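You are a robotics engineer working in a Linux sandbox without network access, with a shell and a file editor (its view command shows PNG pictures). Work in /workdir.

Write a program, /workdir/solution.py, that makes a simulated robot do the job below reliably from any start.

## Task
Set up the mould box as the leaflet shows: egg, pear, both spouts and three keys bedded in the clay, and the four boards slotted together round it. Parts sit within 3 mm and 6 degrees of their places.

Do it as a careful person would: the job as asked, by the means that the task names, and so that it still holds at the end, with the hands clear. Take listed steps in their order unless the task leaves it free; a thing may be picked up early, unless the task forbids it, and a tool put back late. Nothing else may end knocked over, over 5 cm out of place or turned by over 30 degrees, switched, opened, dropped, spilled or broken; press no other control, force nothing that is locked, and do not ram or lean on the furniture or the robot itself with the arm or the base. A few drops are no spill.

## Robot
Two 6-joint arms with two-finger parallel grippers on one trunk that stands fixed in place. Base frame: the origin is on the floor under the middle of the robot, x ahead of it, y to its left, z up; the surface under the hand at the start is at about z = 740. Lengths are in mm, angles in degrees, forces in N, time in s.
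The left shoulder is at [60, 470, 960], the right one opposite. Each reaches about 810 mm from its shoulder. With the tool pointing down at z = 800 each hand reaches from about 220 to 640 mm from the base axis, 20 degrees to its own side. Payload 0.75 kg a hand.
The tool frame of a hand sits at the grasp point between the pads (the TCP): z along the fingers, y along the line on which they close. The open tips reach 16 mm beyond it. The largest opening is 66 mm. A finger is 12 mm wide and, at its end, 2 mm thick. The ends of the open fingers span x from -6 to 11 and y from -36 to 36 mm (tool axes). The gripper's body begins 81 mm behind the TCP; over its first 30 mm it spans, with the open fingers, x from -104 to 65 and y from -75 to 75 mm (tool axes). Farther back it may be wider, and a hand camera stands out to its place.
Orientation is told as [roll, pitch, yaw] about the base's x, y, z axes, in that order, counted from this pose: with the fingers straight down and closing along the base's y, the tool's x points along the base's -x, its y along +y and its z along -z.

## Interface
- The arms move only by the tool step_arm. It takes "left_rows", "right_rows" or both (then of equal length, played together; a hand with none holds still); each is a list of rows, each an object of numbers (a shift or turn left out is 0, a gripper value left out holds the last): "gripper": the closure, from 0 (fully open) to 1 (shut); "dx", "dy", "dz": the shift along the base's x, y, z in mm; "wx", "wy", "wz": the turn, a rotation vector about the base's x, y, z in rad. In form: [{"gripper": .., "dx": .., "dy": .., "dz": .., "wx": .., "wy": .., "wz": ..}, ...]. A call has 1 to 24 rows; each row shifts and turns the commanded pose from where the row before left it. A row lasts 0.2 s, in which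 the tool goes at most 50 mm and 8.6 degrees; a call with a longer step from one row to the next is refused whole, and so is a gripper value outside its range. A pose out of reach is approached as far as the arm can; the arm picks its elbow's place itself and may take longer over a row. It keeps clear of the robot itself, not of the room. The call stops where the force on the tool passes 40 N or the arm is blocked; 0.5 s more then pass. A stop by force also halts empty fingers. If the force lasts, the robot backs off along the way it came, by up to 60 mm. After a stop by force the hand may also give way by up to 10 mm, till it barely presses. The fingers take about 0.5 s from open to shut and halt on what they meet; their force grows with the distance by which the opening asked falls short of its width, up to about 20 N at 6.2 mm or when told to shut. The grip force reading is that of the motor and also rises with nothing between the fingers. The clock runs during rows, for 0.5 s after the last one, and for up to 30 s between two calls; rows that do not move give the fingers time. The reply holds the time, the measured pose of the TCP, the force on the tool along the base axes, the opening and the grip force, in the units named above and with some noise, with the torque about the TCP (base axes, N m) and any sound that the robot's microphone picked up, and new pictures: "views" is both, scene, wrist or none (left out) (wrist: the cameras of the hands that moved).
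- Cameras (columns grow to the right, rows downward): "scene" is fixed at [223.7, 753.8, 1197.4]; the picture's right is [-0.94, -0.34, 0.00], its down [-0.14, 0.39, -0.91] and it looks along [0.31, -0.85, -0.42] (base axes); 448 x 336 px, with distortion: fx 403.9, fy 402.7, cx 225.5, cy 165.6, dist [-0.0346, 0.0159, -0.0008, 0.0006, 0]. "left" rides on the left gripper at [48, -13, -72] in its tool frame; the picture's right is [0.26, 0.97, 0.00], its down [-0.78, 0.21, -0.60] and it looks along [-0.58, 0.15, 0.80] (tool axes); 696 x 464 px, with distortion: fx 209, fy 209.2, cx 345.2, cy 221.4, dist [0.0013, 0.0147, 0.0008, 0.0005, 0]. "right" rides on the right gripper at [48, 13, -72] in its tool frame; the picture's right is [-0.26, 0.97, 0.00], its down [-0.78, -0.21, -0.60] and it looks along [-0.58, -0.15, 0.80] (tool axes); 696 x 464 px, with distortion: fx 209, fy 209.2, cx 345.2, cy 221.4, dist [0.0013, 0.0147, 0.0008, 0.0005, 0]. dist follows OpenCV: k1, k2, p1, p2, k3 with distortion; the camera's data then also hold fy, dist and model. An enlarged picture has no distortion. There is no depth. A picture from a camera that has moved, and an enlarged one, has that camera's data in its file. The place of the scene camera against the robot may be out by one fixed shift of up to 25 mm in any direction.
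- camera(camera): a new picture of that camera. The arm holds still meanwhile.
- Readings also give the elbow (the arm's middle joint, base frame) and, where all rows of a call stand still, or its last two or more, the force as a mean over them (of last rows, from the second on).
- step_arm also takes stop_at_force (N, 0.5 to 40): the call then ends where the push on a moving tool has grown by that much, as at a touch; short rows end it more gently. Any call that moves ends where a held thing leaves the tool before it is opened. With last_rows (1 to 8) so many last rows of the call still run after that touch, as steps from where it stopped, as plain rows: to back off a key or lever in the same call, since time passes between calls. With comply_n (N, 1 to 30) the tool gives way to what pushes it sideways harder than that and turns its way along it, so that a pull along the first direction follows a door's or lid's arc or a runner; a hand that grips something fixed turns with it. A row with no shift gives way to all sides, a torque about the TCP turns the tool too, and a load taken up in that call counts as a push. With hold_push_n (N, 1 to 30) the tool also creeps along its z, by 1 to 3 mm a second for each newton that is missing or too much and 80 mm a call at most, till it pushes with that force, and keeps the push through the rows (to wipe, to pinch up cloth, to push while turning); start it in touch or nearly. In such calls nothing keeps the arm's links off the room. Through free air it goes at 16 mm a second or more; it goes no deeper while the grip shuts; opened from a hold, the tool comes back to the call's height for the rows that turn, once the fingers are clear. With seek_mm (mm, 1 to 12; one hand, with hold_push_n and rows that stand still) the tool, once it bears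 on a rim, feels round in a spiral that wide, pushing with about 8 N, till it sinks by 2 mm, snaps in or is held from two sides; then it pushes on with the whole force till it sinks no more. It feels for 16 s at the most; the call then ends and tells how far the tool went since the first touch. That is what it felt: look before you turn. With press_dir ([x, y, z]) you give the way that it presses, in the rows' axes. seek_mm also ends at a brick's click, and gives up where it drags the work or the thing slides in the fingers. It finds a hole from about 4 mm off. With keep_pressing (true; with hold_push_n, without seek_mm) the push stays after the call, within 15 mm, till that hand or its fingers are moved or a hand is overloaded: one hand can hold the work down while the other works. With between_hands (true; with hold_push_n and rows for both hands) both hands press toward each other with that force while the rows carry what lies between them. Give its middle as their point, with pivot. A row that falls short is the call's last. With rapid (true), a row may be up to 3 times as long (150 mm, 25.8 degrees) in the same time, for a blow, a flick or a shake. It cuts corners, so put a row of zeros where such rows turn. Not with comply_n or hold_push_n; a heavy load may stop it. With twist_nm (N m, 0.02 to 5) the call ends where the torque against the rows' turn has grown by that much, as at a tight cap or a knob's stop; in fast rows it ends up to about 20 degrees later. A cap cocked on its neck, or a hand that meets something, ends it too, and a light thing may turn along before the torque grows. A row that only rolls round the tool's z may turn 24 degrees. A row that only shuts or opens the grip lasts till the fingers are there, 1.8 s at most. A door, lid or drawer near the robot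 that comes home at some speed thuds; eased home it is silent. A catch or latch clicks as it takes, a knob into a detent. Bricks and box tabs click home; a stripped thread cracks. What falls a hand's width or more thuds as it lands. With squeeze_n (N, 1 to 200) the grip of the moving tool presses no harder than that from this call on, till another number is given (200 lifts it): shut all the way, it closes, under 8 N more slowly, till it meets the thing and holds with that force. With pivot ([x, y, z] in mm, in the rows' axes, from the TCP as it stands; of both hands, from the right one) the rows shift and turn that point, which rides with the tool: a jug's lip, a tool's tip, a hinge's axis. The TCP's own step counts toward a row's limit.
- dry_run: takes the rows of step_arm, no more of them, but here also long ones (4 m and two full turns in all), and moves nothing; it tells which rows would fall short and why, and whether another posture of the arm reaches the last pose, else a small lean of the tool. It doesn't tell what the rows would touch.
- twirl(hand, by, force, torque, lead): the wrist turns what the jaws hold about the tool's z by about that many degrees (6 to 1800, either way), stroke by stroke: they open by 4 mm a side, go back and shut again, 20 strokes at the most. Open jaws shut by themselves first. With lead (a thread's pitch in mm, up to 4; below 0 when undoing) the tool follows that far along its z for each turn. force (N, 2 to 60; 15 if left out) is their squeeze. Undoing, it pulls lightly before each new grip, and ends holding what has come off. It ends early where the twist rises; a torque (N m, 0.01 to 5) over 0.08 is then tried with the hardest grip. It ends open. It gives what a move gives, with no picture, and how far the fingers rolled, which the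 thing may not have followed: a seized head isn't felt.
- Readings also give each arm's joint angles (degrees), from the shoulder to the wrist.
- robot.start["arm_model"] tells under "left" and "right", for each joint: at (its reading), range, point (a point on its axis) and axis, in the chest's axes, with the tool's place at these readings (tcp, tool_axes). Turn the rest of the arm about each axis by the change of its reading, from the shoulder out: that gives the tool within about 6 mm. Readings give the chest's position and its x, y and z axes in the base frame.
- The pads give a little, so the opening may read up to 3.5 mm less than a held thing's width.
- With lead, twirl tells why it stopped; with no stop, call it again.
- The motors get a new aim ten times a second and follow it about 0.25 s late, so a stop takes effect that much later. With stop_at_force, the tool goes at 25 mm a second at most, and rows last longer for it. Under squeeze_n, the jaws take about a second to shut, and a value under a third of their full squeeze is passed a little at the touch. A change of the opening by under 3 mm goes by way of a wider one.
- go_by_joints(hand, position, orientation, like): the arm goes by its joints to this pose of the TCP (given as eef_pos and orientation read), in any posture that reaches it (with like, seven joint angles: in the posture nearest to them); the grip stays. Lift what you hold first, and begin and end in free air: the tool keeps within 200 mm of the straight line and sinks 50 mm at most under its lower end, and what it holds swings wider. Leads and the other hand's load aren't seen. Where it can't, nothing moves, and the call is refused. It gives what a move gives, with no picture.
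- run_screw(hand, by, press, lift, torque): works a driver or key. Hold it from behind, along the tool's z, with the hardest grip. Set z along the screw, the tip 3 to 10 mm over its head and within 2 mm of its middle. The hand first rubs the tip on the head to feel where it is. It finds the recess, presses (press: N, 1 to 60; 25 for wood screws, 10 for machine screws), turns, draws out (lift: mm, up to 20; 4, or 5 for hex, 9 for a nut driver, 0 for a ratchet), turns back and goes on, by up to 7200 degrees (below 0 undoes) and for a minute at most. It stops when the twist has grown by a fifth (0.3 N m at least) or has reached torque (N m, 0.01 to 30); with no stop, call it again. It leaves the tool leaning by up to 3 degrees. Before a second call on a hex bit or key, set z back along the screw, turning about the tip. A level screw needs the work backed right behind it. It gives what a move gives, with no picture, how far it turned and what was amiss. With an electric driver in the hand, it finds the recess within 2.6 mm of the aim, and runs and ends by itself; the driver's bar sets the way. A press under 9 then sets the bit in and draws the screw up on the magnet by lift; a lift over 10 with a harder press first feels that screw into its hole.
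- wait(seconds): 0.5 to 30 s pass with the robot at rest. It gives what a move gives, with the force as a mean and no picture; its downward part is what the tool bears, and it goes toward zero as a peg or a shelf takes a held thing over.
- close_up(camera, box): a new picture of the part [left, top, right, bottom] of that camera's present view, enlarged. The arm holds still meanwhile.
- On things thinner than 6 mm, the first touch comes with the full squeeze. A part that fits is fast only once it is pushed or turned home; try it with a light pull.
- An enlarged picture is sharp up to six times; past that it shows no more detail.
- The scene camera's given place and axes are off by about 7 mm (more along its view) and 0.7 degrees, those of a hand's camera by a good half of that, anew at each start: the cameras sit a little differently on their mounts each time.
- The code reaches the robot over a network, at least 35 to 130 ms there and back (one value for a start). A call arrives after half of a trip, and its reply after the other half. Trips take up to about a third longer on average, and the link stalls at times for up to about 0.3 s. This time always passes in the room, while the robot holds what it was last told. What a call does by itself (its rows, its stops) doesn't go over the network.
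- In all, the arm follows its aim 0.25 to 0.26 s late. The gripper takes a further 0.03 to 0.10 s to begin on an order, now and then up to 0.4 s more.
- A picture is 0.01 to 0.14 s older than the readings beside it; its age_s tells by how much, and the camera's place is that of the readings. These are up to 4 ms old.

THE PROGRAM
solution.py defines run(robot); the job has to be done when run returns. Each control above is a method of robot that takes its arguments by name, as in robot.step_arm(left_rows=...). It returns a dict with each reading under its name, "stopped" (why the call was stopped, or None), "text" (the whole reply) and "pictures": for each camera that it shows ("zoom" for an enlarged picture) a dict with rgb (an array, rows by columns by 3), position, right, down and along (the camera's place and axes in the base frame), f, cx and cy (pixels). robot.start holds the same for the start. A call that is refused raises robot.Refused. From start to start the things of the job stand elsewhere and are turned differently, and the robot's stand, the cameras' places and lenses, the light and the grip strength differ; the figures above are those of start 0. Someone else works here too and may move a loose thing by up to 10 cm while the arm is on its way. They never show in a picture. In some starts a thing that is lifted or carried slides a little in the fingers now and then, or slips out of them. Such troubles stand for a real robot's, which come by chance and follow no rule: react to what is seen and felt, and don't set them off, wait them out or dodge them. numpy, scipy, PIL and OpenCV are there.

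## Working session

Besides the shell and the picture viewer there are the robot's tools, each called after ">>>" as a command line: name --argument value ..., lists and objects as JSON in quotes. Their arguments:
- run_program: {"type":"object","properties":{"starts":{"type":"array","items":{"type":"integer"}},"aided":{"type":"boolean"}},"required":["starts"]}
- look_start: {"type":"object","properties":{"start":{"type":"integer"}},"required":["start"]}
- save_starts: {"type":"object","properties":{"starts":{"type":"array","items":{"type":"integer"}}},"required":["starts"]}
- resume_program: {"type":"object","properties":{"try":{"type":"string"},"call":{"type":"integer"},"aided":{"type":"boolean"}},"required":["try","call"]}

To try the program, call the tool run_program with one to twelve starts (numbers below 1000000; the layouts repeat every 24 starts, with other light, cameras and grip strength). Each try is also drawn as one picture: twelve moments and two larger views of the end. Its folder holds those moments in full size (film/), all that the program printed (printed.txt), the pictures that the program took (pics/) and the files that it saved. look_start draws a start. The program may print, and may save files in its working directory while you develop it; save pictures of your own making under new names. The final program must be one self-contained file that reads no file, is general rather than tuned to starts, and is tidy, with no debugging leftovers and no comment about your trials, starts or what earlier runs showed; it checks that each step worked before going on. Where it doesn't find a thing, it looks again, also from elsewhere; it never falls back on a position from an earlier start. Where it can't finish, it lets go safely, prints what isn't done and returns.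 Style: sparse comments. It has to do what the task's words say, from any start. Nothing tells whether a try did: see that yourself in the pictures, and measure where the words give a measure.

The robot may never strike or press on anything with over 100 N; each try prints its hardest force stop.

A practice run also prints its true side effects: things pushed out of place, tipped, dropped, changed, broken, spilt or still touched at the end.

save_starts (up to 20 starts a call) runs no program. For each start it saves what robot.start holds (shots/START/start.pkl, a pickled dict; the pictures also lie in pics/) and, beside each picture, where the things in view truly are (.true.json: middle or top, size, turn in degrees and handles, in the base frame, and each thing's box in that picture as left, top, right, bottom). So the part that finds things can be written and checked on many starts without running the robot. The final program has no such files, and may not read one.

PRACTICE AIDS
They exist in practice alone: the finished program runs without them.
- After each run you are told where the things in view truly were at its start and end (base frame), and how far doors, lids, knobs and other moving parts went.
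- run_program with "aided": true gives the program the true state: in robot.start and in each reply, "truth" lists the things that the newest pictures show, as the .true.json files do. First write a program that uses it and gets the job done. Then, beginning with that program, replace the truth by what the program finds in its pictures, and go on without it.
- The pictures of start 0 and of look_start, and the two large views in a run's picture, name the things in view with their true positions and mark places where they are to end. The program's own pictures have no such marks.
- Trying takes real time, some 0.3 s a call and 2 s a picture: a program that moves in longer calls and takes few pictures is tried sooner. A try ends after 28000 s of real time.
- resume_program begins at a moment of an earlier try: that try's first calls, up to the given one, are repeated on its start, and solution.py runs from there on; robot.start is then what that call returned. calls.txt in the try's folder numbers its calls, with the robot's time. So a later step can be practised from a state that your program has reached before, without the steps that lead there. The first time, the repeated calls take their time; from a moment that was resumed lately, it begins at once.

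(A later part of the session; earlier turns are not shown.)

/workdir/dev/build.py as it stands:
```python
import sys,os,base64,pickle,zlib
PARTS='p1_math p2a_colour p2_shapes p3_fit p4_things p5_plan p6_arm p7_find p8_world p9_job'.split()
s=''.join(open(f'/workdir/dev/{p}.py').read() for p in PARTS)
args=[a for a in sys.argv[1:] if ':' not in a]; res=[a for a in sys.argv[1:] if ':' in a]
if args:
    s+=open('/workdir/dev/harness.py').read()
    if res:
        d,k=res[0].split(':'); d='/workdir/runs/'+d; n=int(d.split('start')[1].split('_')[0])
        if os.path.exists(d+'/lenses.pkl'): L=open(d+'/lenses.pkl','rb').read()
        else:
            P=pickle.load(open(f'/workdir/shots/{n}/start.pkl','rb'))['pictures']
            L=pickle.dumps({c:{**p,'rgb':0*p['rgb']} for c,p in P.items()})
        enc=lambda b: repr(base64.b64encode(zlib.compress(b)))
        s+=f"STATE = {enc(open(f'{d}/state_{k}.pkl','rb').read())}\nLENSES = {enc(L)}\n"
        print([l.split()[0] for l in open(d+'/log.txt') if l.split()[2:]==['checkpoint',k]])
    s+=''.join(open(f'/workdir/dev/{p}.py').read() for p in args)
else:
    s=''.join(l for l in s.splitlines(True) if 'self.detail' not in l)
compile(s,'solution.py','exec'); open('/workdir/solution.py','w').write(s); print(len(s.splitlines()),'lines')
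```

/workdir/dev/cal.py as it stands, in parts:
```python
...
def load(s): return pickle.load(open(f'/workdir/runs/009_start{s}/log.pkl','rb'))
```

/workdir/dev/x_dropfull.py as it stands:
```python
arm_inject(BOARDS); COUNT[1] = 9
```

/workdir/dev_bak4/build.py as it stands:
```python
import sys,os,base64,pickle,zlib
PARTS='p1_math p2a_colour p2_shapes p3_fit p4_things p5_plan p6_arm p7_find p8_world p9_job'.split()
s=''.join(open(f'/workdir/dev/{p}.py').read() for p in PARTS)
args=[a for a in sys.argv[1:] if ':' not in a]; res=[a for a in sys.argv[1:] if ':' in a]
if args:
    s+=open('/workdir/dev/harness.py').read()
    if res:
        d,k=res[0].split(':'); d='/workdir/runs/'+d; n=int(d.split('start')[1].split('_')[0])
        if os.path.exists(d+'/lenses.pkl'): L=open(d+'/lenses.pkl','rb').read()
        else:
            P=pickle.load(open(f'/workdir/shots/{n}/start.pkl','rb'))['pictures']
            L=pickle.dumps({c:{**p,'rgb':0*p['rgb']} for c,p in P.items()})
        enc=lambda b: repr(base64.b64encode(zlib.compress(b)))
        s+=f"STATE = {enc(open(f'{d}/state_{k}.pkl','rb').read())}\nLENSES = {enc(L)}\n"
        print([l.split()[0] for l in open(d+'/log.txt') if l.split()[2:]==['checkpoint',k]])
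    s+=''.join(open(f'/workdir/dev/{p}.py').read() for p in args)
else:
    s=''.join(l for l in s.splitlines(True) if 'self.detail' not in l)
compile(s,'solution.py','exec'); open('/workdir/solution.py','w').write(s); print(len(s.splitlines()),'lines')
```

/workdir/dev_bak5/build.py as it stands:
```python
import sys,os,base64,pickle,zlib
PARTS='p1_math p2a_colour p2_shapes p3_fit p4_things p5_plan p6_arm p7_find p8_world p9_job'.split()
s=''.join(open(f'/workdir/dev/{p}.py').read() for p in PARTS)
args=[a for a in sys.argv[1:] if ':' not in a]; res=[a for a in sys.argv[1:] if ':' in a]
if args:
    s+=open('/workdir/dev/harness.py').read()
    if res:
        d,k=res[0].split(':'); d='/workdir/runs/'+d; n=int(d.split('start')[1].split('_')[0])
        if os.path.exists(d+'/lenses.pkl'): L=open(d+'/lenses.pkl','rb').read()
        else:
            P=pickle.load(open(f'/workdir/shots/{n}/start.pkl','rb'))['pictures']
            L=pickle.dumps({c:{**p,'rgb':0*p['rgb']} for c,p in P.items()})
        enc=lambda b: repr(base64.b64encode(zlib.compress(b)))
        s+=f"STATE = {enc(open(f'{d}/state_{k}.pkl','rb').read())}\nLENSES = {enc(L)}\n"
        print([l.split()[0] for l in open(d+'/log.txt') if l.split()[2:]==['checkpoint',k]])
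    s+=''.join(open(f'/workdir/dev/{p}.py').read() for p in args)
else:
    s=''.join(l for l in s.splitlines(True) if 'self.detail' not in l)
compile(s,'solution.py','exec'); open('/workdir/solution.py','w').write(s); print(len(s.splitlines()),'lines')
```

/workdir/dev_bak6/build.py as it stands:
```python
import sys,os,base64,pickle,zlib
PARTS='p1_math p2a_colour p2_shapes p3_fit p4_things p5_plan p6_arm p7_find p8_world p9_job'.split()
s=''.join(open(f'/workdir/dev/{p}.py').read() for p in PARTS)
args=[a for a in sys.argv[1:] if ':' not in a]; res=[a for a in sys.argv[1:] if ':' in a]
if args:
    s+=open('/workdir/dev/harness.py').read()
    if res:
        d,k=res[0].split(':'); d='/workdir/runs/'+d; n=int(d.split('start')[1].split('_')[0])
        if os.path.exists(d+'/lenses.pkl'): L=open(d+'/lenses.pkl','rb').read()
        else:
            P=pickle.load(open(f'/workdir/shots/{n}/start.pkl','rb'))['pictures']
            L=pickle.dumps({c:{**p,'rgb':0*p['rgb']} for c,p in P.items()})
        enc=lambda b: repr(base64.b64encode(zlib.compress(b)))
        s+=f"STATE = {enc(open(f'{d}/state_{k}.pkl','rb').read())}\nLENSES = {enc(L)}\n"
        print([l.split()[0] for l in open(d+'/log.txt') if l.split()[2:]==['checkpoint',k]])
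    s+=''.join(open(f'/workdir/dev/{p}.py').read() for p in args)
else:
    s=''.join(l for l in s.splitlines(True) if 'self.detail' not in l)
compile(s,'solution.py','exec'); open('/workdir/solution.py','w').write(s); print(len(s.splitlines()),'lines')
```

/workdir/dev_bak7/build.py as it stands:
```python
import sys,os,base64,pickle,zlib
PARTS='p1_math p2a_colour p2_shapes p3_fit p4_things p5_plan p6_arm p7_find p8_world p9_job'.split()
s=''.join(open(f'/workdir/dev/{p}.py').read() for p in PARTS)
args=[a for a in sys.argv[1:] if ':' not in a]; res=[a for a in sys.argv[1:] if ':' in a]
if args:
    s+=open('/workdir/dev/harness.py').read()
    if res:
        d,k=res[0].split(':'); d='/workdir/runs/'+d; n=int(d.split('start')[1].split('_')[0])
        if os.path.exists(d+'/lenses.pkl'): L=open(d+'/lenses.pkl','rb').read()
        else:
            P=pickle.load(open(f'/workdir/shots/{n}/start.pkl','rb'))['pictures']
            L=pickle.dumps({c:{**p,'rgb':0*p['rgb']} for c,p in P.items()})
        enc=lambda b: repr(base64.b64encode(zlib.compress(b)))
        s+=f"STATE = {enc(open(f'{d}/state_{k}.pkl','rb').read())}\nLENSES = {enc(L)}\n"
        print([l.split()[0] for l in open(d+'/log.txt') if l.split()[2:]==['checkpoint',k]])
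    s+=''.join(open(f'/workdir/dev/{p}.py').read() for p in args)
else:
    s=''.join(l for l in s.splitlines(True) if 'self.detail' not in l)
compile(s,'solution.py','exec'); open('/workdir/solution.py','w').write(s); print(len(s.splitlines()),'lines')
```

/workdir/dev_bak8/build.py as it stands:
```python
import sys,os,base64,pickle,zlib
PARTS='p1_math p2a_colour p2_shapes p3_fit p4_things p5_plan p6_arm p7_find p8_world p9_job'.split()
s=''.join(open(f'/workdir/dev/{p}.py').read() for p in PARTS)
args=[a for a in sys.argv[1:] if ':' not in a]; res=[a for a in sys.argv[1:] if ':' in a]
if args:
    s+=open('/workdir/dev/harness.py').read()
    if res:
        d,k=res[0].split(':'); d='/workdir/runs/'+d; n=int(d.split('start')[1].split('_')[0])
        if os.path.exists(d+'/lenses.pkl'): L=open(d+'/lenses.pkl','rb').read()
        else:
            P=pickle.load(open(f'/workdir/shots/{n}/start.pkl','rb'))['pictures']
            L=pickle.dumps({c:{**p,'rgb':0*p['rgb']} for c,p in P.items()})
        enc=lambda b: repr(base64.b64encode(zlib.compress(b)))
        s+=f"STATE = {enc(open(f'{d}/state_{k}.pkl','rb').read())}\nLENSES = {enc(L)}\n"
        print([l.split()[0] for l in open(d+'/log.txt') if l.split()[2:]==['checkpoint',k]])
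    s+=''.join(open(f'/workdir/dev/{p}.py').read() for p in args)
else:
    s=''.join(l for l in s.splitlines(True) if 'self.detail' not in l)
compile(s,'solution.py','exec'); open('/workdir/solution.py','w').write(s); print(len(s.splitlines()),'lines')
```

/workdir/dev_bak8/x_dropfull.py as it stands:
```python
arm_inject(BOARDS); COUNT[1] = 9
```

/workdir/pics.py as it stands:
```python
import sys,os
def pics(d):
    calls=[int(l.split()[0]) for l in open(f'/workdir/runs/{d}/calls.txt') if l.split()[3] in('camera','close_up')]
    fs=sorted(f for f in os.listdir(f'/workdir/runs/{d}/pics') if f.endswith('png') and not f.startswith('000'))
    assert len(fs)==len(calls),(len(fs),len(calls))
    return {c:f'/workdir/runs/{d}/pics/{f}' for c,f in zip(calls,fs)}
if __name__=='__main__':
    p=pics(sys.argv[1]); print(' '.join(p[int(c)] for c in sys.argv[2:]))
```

View /workdir/v/a.png

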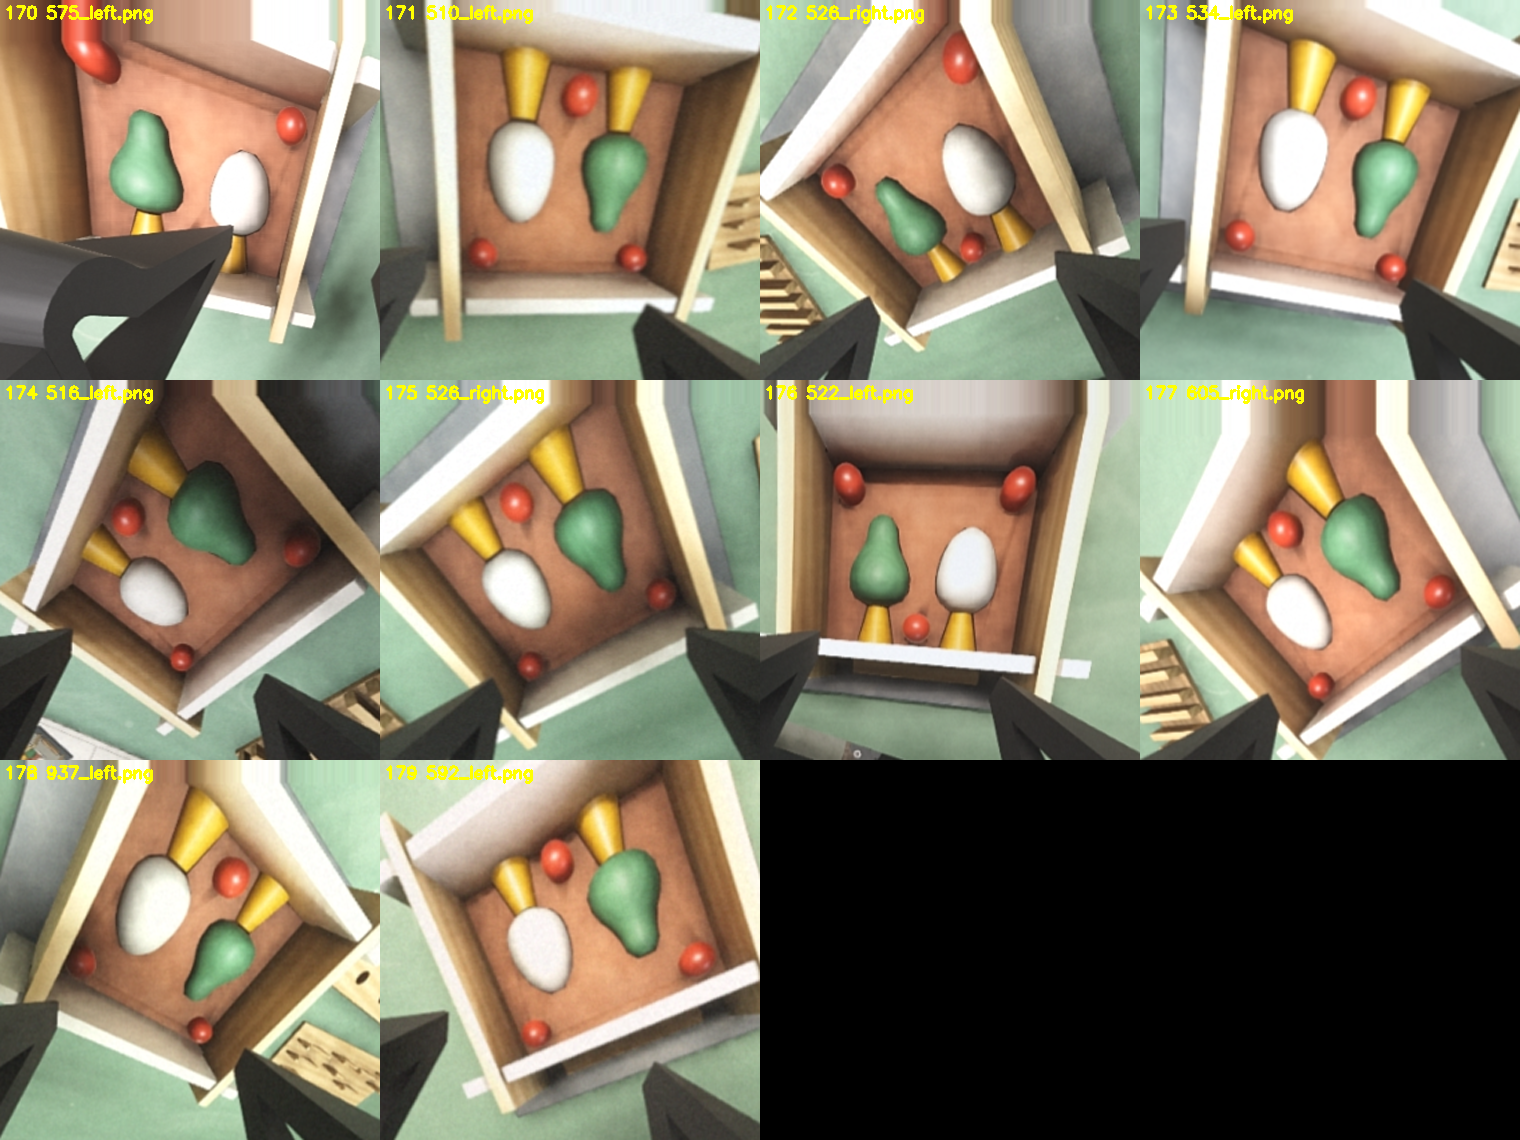

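```bash
cd /workdir; cp solution.py /workdir/clean_042.py; cp -r dev dev_bak9; python3 - <<'E'
import json,glob,os,numpy as np
from pics import pics
p=pics('042_start178')
T={int(l.split()[0]):float(l.split()[1]) for l in open('runs/042_start178/calls.txt')}
last=None
for c,f in p.items():
    if c<300 or 'zoom' in f: continue
    J=json.load(open(f[:-3]+'json')); print(c,int(T[c]),os.path.basename(f)[:-4],np.round(J['position']).astype(int).tolist(),end=' | ')
E
```

```text
307 545 349_right [454, 36, 908] | 316 558 358_right [455, 33, 896] | 321 563 364_right [456, 35, 901] | 328 572 371_right [458, 38, 906] | 337 585 380_right [456, 33, 899] | 345 593 389_right [451, 14, 940] | 361 630 406_right [434, 115, 914] | 367 637 412_right [436, 113, 904] | 374 646 419_right [435, 113, 903] | 382 657 428_right [436, 113, 905] | 388 662 434_right [436, 112, 903] | 397 676 443_right [425, 105, 901] | 406 689 452_right [424, 106, 902] | 415 703 462_right [425, 105, 903] | 424 717 471_right [426, 107, 904] | 430 722 477_right [426, 105, 901] | 439 735 487_right [427, 105, 908] | 473 799 522_right [423, 108, 908] | 480 808 529_right [424, 108, 901] | 488 816 538_right [388, 82, 926] | 492 820 542_right [416, -11, 1090] | 504 840 554_left [568, 384, 952] | 511 852 561_left [584, 354, 930] | 513 858 564_left [379, 248, 916] | 522 877 573_left [388, 78, 881] | 529 889 580_left [388, 118, 879] | 534 908 586_left [572, 156, 906] | 538 914 590_left [568, 158, 898] | 548 929 600_left [567, 157, 900] | 553 937 605_left [568, 158, 901] | 563 952 616_left [567, 158, 900] | 570 964 623_left [568, 159, 900] | 584 992 637_left [375, 74, 851] | 593 1008 647_left [532, 145, 988] | 597 1011 651_left [482, 66, 1006] | 613 1037 667_left [552, 105, 910] | 618 1041 672_left [389, 104, 975] | 634 1062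 689_left [552, 104, 906] | 639 1066 694_left [493, 161, 982] | 655 1087 710_left [550, 105, 909] | 660 1095 715_left [411, 92, 877] | 666 1106 721_left [374, 73, 873] | 670 1116 726_left [572, 157, 904] | 674 1121 730_left [568, 157, 899] | 684 1136 740_left [568, 157, 899] | 688 1141 744_left [569, 157, 897] | 698 1156 754_left [568, 157, 899] | 702 1161 758_left [569, 159, 897] | 716 1189 773_left [374, 71, 851] | 725 1205 782_left [482, 69, 1005] | 729 1208 786_left [408, -11, 978] | 735 1225 792_left [348, 36, 943] | 741 1240 799_left [319, 20, 934] | 745 1250 803_left [583, 80, 965] | 753 1265 811_left [580, 82, 960] | 766 1283 824_left [575, 116, 961] | 770 1292 828_left [537, 264, 958] | 776 1302 834_left [538, 254, 926] | 779 1311 838_left [432, 34, 961] | 784 1319 843_left [431, 31, 956] | 797 1337 856_left [443, 39, 964] | 801 1346 860_left [537, 347, 952] | 808 1358 867_left [551, 316, 932] | 814 1381 874_left [478, -4, 1000] | 817 1383 877_left [479, -1, 1007] | 834 1408 894_left [447, -2, 962] | 839 1423 899_left [642, 349, 958] | 845 1433 905_left [649, 339, 927] | 850 1450 911_left [524, 141, 999] | 855 1457 916_left [527, 145, 1000] | 872 1482 933_left [511, 150, 971] | 876 1490 937_left [521, 150, 982] | 
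```

View /workdir/runs/042_start178/film.png

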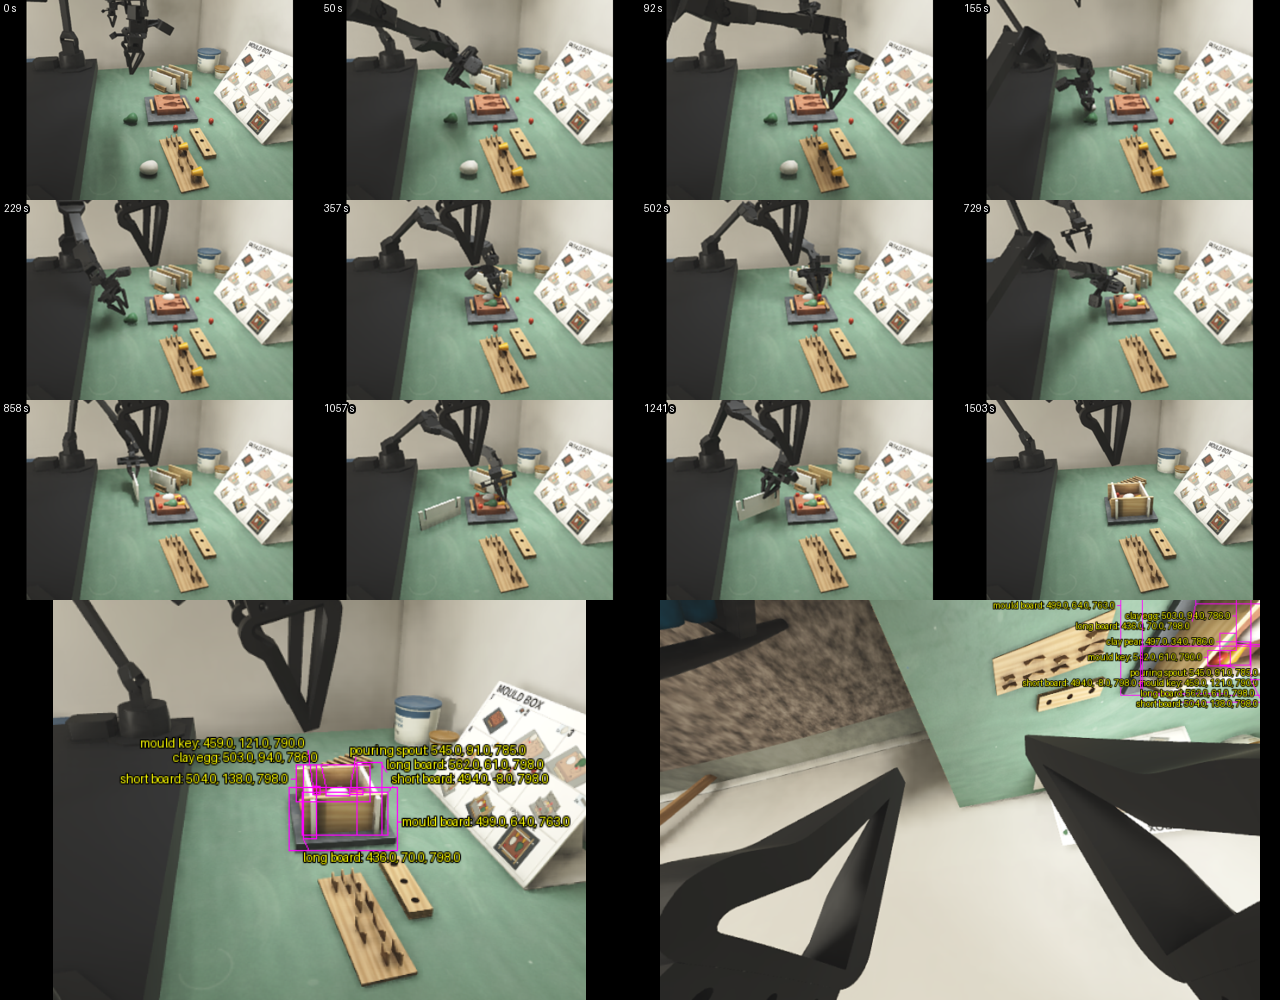

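```bash
cd /workdir; python3 dev/build.py x_all
```

```text
2473 lines
```

>>> run_program --starts '[178,202]' --aided true

```text
start 178: the program ran to its end; ended at 1002 s after 557 calls; force stops 0; side effects: none; picture: runs/043_start178/film.png
truly, at the start (base frame, mm): mould board middle [499.0, 65.0, 763.0], turned -94.0 degrees; clay egg middle [356.0, -278.0, 759.0], turned -102.0 degrees; pouring spout middle [473.0, -225.0, 774.0], turned -87.0 degrees; clay pear middle [326.0, 0.0, 757.0], turned -103.0 degrees; pouring spout middle [480.0, -335.0, 774.0], turned -87.0 degrees; mould key middle [637.0, -73.0, 753.0], turned -26.0 degrees; mould key middle [487.0, -93.0, 753.0], turned 158.0 degrees; mould key middle [649.0, 116.0, 753.0], turned 19.0 degrees; long board middle [514.0, 284.0, 788.0], turned -58.0 degrees; short board middle [553.0, 308.0, 788.0], turned -58.0 degrees; long board middle [592.0, 332.0, 788.0], turned -58.0 degrees; short board middle [631.0, 357.0, 788.0], turned -58.0 degrees; model rest middle [461.0, -251.0, 755.0], turned -87.0 degrees; key block middle [555.0, -185.0, 748.0], turned -90.0 degrees
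truly, at the end (base frame, mm): mould board middle [499.0, 65.0, 763.0], turned -94.0 degrees; clay egg middle [504.0, 94.0, 786.0], turned -94.0 degrees; pouring spout middle [541.0, 31.0, 785.0], turned -92.0 degrees; clay pear middle [497.0, 34.0, 786.0], turned -94.0 degrees; pouring spout middle [546.0, 91.0, 785.0], turned -94.0 degrees; mould key middle [459.0, 122.0, 790.0], turned -9.0 degrees; mould key middle [451.0, 14.0, 790.0], turned 115.0 degrees; mould key middle [543.0, 61.0, 790.0], turned -5.0 degrees; long board middle [436.0, 70.0, 798.0], turned -94.0 degrees; short board middle [493.0, -8.0, 798.0], turned -5.0 degrees; long board middle [562.0, 60.0, 798.0], turned 86.0 degrees; short board middle [505.0, 138.0, 798.0], turned -5.0 degrees
DONE []
557 1001.7 171 cpu 89 MB 225

start 202: the program ran to its end; ended at 1002 s after 544 calls; force stops 0; side effects: none; picture: runs/043_start202/film.png
truly, at the start (base frame, mm): mould board middle [499.0, 65.0, 763.0], turned -94.0 degrees; clay egg middle [356.0, -278.0, 759.0], turned -102.0 degrees; pouring spout middle [473.0, -225.0, 774.0], turned -87.0 degrees; clay pear middle [326.0, 0.0, 757.0], turned -103.0 degrees; pouring spout middle [480.0, -335.0, 774.0], turned -87.0 degrees; mould key middle [637.0, -73.0, 753.0], turned -26.0 degrees; mould key middle [487.0, -93.0, 753.0], turned 158.0 degrees; mould key middle [649.0, 116.0, 753.0], turned 19.0 degrees; long board middle [514.0, 284.0, 788.0], turned -58.0 degrees; short board middle [553.0, 308.0, 788.0], turned -58.0 degrees; long board middle [592.0, 332.0, 788.0], turned -58.0 degrees; short board middle [631.0, 357.0, 788.0], turned -58.0 degrees; board rack middle [573.0, 320.0, 754.0], turned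 -58.0 degrees; model rest middle [461.0, -251.0, 755.0], turned -87.0 degrees; key block middle [555.0, -185.0, 748.0], turned -90.0 degrees
truly, at the end (base frame, mm): mould board middle [499.0, 65.0, 763.0], turned -94.0 degrees; clay egg middle [504.0, 94.0, 786.0], turned -93.0 degrees; pouring spout middle [542.0, 31.0, 785.0], turned -93.0 degrees; clay pear middle [497.0, 35.0, 786.0], turned -95.0 degrees; pouring spout middle [546.0, 91.0, 785.0], turned -94.0 degrees; mould key middle [459.0, 122.0, 790.0], turned -9.0 degrees; mould key middle [452.0, 14.0, 790.0], turned 124.0 degrees; mould key middle [543.0, 61.0, 790.0], turned -16.0 degrees; long board middle [436.0, 69.0, 798.0], turned -94.0 degrees; short board middle [493.0, -8.0, 798.0], turned -4.0 degrees; long board middle [562.0, 61.0, 798.0], turned 86.0 degrees; short board middle [504.0, 138.0, 798.0], turned -4.0 degrees
DONE []
544 1002.4 174 cpu 86 MB 224
```

```bash
cd /workdir; cp clean_042.py solution.py; for s in 178 202; do echo == $s; ./L 043_start$s "plan |lower|deliv|draw mould|TROUBLE|set [23] |pressed|slid" 0 99999 215 | cut -c1-215 | grep -v "set [0-1] " | tail -42; done
```

```text
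== 178
200 377 set 2 spout False 0.90 off [ 0.3 8. -2.2] turn 1.11 2
208 390 lower True miss None [-1. -1.8 -3.3] [-1.4 -1. -3.4] [-0.8 -0. 0.8] F [-0.1 -0.9 1. ]
208 390 slide left at [578.9 90.2 805.5] lean 28 to -60 camx 71 to [558.7 91.1 804.7] gap 0.00
211 394 slid ([0.7, 1.7, -1.2], [6.4, -4.6, -1.4]) ([1.8, 1.8, 0.9], [6.9, -3.8, -0.2]) ([1.6, 1.7, 1. ], [6. , -3.4, -0.4]) gap 0.00
217 398 set 2 spout True 0.97 off [ 0.1 0.9 -0.6] turn 1.09 2
217 398 === plan 3 spout right cost 6.39 1 at [ 462.8 -227.2 788.8] lean 14 to -14 camx 4
228 424 delivery station 0 of 1 raised 11.17 at [530.6 22.5 797. ] lean 36 to 61 camx -13
243 445 lower True miss ([0.6, -0.5, 0.7], (0.3815007469684572)) [-0.8 1.4 2.3] [-0.7 1.5 1.9] F [-5.1 -5.4 1.3]
249 449 set 3 spout False 0.86 off [-0.2 11.1 -2.6] turn 2.30 2
258 474 lower True miss None [-0.4 0.4 0.3] [-1. -0.6 -2.5] F [-1.3 1.2 1.7]
258 474 slide left at [581.2 31.9 802.4] lean 40 to -60 camx 139 to [558.5 32.8 804.9] gap 0.00
261 478 slid ([1.6, 1.9, -2. ], [6.3, -4.6, -2.1]) ([3.7, 2.9, 0.8], [8. , -3.7, -1.4]) ([3.1, 3. , 0.8], [7.4, -4.3, -1. ]) gap 0.00
267 482 set 3 spout True 0.98 off [ 0.1 0.8 -0.6] turn 1.83 2
267 482 === plan 4 key left cost 6.29 1 at [644. 116.2 765.6] lean 35 to -44 camx 136
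275 496 delivery station 0 of 1 raised 2.80 at [541.4 58.2 800.9] lean 35 to -67 camx 114
288 514 lower True miss ([-0. , -0.1, -0.6], (0.5536924208545466)) [1. 0.4 0.4] [1.3 0.5 1.1] F [-3.1 2.9 1.8]
294 518 === plan 5 key right cost 0.90 1 at [ 486.3 -102.4 765.4] lean 20 to 116 camx 116
304 541 delivery station 0 of 1 raised 1.98 at [446.7 6.4 799.9] lean 20 to 72 camx 73
317 557 lower True miss ([0.4, 0.1, 0.5], (0.36980761155581005)) [0.6 0.4 1.4] [ 0.5 -0.1 0.7] F [-1.4 -1.8 3.4]
323 562 === plan 6 key right cost 6.31 1 at [622.5 -84.1 764.5] lean 40 to 28 camx 28
334 591 delivery station 0 of 1 raised 0.00 at [450.2 109.9 800.1] lean 40 to 45 camx 46
346 606 lower True miss ([-0.2, 0.3, -0.8], (0.6518964344349263)) [ 1.1 -0.6 -3. ] [ 0. -0.2 1.9] F [-2.2 -4.4 5.1]
358 613 set 3 spout True 0.95 off [ 0.2 1. -0.5] turn 1.38 2
359 613 set 2 spout True 0.94 off [-0.1 1. -0.6] turn 0.95 2
362 613 === plan 7 long left cost 11.35 47 at [577.7 351. 819.5] lean 35 to -59 camx -59
372 648 delivery station 18 of 47 raised 0.00 at [373.6 245.7 809.6] lean 36 to -90 camx -90
377 659 lower True miss None [-0. -1.7 -0.8] [ 2. -0.6 2.7] F [-0.4 2.5 8.9]
380 663 === plan 7 long left cost 10.31 47 at [373.2 202.2 813.8] lean 42 to 90 camx -90
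388 682 delivery station 0 of 47 raised 0.00 at [561.2 71.9 831. ] lean 42 to -94 camx 85
407 722 lower False miss ([-0.5, 0.3, 0.9], (0.46982900658061477)) [-0.2 0.5 0.9] [-0.5 0.9 1.2] [-1.6 -1.4 -3.2] [-2.8 2. -2.1] [-2.5 2.5 -1.5] [-1.7 2.2 5.8] [ 0.2 2.7 10.6] F [-6.7 4. 5.3]
425 751 lower True miss ([0.6, 0.4, 0.5], (0.40419863722896104)) [-0.6 -0.7 -1.9] [-0.5 1.8 1.9] [-0.3 2.2 2.1] [-2.4 2.6 -1.5] [-2.3 2.4 -0.6] [1.9 1.6 4.3] [2. 0.1 2.2] [ 2.4 -0.1 2.7] F [-0.5 -0.8 1.6]
430 755 === plan 8 long left cost 0.09 1 at [509.7 285.7 823.5] lean 7 to -59 camx -59
441 788 delivery station 0 of 1 raised 0.00 at [434.7 73.7 831.6] lean 7 to -99 camx -95
460 824 lower True miss ([0.2, 0.6, 0.6], (0.15508037562265528)) [ 1.5 -0.6 0.8] [ 1.4 -0.3 0.4] [ 0.5 -0.3 -0.1] [-0.2 -1.8 -0.8] [ 0.4 -2.2 -0.7] [ 0.3 -1.5 0.1] [0.6 0.3 0.8] [0.4 0. 1.2] F [0.1 1.2 4.1]
465 828 === plan 9 short left cost 3.00 1 at [546.5 313.6 819.5] lean 35 to -59 camx -59
476 852 delivery station 0 of 1 raised 0.00 at [480.4 -11.8 828.7] lean 35 to -5 camx -5
499 900 lower True miss ([0.6, 0.4, -1.4], (0.17677890675080615)) [0.8 0.4 2.2] [1. 0.6 1.9] [0.8 0.2 0.8] [0.1 0.1 0. ] [0.5 0. 0.8] [0.2 0.6 2.7] [ 1. 0.2 -3.7] [-0.3 -0.6 -5.8] [-0.5 -0.5 -1.1] [-0.8 0.2 -1.3] [-
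504 905 === plan 10 short left cost 0.35 1 at [628. 358. 822.8] lean 14 to -59 camx -59
515 932 delivery station 0 of 1 raised 0.00 at [495.8 135.2 831.1] lean 15 to -4 camx -5
538 977 lower True miss ([-0.4, 0.4, 0. ], (0.04903870707805143)) [ 0.2 -0.5 -0.7] [ 0.1 -1.1 0.4] [ 0.8 0.1 -0.1] [-0.7 0.6 0. ] [ 0.4 0.2 -0.2] [ 0.9 -0.2 -1.3] [ 0.1 -1.1 -0.6] [ 0. -0.3 -0.5] [ 0.2 -0.3 -0.5] [ 
550 989 set 3 spout True 0.83 off [-0.5 -0.4 -0.3] turn 0.64 2
551 989 set 2 spout True 0.88 off [-0.1 -0.1 -1.1] turn 0.54 2
== 202
189 374 lower True miss None [1.1 0.6 1. ] [0.8 0.6 0.4] [1. 0.7 1.4] F [ 0.1 -0.6 1.5]
189 374 slide left at [582.9 87.7 806.1] lean 28 to -60 camx 71 to [558.7 90.6 804.7] gap 0.00
192 378 slid ([1.9, -0.2, -2.4], [7.4, -4.7, -2.4]) ([3. , 0.8, 1.5], [7.4, -4.8, -1.6]) ([1.6, -0.6, 2.1], [4.1, -2.4, -0.7]) gap 0.00
198 382 set 2 spout True 0.91 off [-0.2 1.9 -0.9] turn 0.93 2
198 382 === plan 3 spout right cost 6.39 1 at [ 463.1 -226.4 788.9] lean 14 to -14 camx 4
210 411 delivery station 0 of 1 raised 12.13 at [531.7 23.5 796.1] lean 36 to 62 camx -13
223 428 lower True miss ([-0.1, -0.6, -0.7], (0.1267249565645196)) [-1.4 2.2 3.9] [-3. 1.5 5. ] F [0.7 1.4 2.1]
229 432 set 3 spout None 0.81 off [ 1. 6.6 -1.3] turn 0.72 2
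233 436 set 3 spout False 0.80 off [ 1.1 6. -1.9] turn 0.55 2
242 461 lower True miss None [ 0.2 -0.2 0.1] [-0.1 -0.5 0.9] [-0.4 -1.6 -1.4] F [-1.1 0.9 1.5]
242 461 slide left at [571.7 35.7 801.5] lean 28 to -60 camx -108 to [555.1 36.6 802.9] gap 0.00
245 465 slid ([1. , 1.7, -2.9], [8.6, -6.1, -2.2]) ([2.7, 1.5, 0.6], [7. , -5.9, -1.3]) ([2. , 1.5, 0.7], [5.4, -4.5, -1.8]) gap 0.00
251 470 set 3 spout True 0.98 off [ 0. -0.2 -0.4] turn 0.92 2
251 470 === plan 4 key left cost 6.30 1 at [644.1 116.9 764.8] lean 35 to -44 camx 136
261 492 delivery station 0 of 1 raised 0.00 at [539.8 65.6 803.9] lean 35 to -79 camx 101
272 505 lower True miss ([0.6, -0. , 1. ], (0.41650972704992645)) [ 0.1 -0.1 0.7] [ 0.4 -0.1 2.2] F [-2. 1.7 3.2]
278 510 === plan 5 key right cost 0.90 1 at [ 486.8 -102.5 764.4] lean 20 to 108 camx 108
289 535 delivery station 0 of 1 raised 1.33 at [446.3 5.2 800.5] lean 20 to 73 camx 74
302 551 lower True miss ([-0.2, 0.4, 0.7], (0.12239519907894619)) [-0.7 -0.5 0.8] [-0.5 0.1 7.1] F [-2.9 -6. 11.3]
308 556 === plan 6 key right cost 6.33 1 at [623.5 -82.3 763.5] lean 39 to 27 camx 28
318 583 delivery station 0 of 1 raised 0.62 at [451.7 113. 799.1] lean 40 to 45 camx 45
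337 608 lower True miss ([-0.2, 0.5, 0.2], (0.20619962880595416)) [ 0. -0.5 -1.7] [-0.8 0.4 3.7] F [ -5.4 -11.2 7.3]
351 628 set 3 spout True 0.93 off [-0.1 3.1 -1.5] turn 1.52 2
352 628 set 2 spout True 0.97 off [-1.1 2. -1.3] turn 1.20 2
355 628 === plan 7 long left cost 11.26 47 at [576.8 350.8 819.5] lean 35 to -59 camx -59
365 653 delivery station 18 of 47 raised 0.00 at [373.6 245.4 809.9] lean 36 to -90 camx -90
370 663 lower True miss None [ 0. -0.7 -1.8] [2.1 1.1 4.8] F [-1.9 3.4 14.8]
373 668 === plan 7 long left cost 10.24 47 at [375.1 201.8 813.8] lean 42 to 90 camx -90
381 692 delivery station 0 of 47 raised 0.00 at [561.2 69.9 829.8] lean 42 to -95 camx 85
406 744 lower True miss ([-0. , 0.8, 0.9], (0.33833034567956455)) [-1.5 0.6 1.9] [-2.1 0.8 0.9] [-2.3 1.5 -0.7] [-2.1 0.6 -3.8] [-3.6 1.6 -3.3] [0.8 1.8 0.3] [2.2 0. 2.2] [0.5 0.1 0.4] F [ 0.3 -1.9 1.2]
411 749 === plan 8 long left cost 0.09 1 at [509.6 285.4 823.5] lean 7 to -59 camx -59
422 778 delivery station 0 of 1 raised 0.00 at [434.1 74.3 830.3] lean 7 to -104 camx -95
438 806 lower True miss ([0.1, -0.1, -0.9], (0.2842159129267613)) [1.9 1.2 0.7] [ 2.1 0.5 -0. ] [2. 0.4 0.3] [ 1.3 -1.3 -0.8] [ 2. -2.2 -1.6] [ 3. -0.9 -0.3] [3. 0.7 0.4] [3.4 0.7 1. ] F [ 0.3 -1.2 3.8]
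443 811 === plan 9 short left cost 2.98 1 at [545.5 314.8 819.5] lean 35 to -59 camx -59
454 835 delivery station 0 of 1 raised 0.00 at [479.3 -10.8 827.8] lean 35 to -4 camx -5
481 892 lower True miss ([1. , -0.6, -0.1], (0.3011063436379918)) [0.8 0.9 1.6] [1.4 0.2 1.6] [ 1.3 -0.5 2.2] [-0.2 -0.2 0. ] [0.6 0.3 1.6] [-0.4 -0.8 -0.1] [-0.4 0.2 -2.7] [-0.3 -0.1 -1.4] [-0.7 -0.5 -0.6] [-0.6 0.
486 897 === plan 10 short left cost 0.33 1 at [626.4 357.7 822.8] lean 14 to -59 camx -59
497 925 delivery station 0 of 1 raised 0.00 at [494.6 135.9 831.1] lean 15 to -5 camx -5
520 970 lower True miss ([0.3, -0.1, 0. ], (0.32251282032089)) [ 0.3 0.1 -1. ] [-0.1 -0.7 -2.1] [ 0.2 -0.1 0.8] [ 0.3 -0.1 1. ] [ 0.6 -0.2 0.6] [ 0.7 -0. 0.9] [-0.4 -0.3 -0.7] [-0.3 -0.3 -0.3] [-0.3 -0.3 0.2] [ 0.4 
532 984 set 3 spout None 0.91 off [ 1.6 2.1 -3.3] turn 1.49 2
533 984 set 2 spout True 0.93 off [ 0.6 0.7 -0.7] turn 0.74 2
540 989 set 3 spout True 0.74 off [ 0.3 -0.3 0.4] turn 0.39 2
```

```bash
cd /workdir; sed -i 's/COUNT\[1\] = 9/COUNT[1] = 12/' dev/x_dropfull.py; python3 dev/build.py x_inject x_dropfull x_all
```

```text
2495 lines
```

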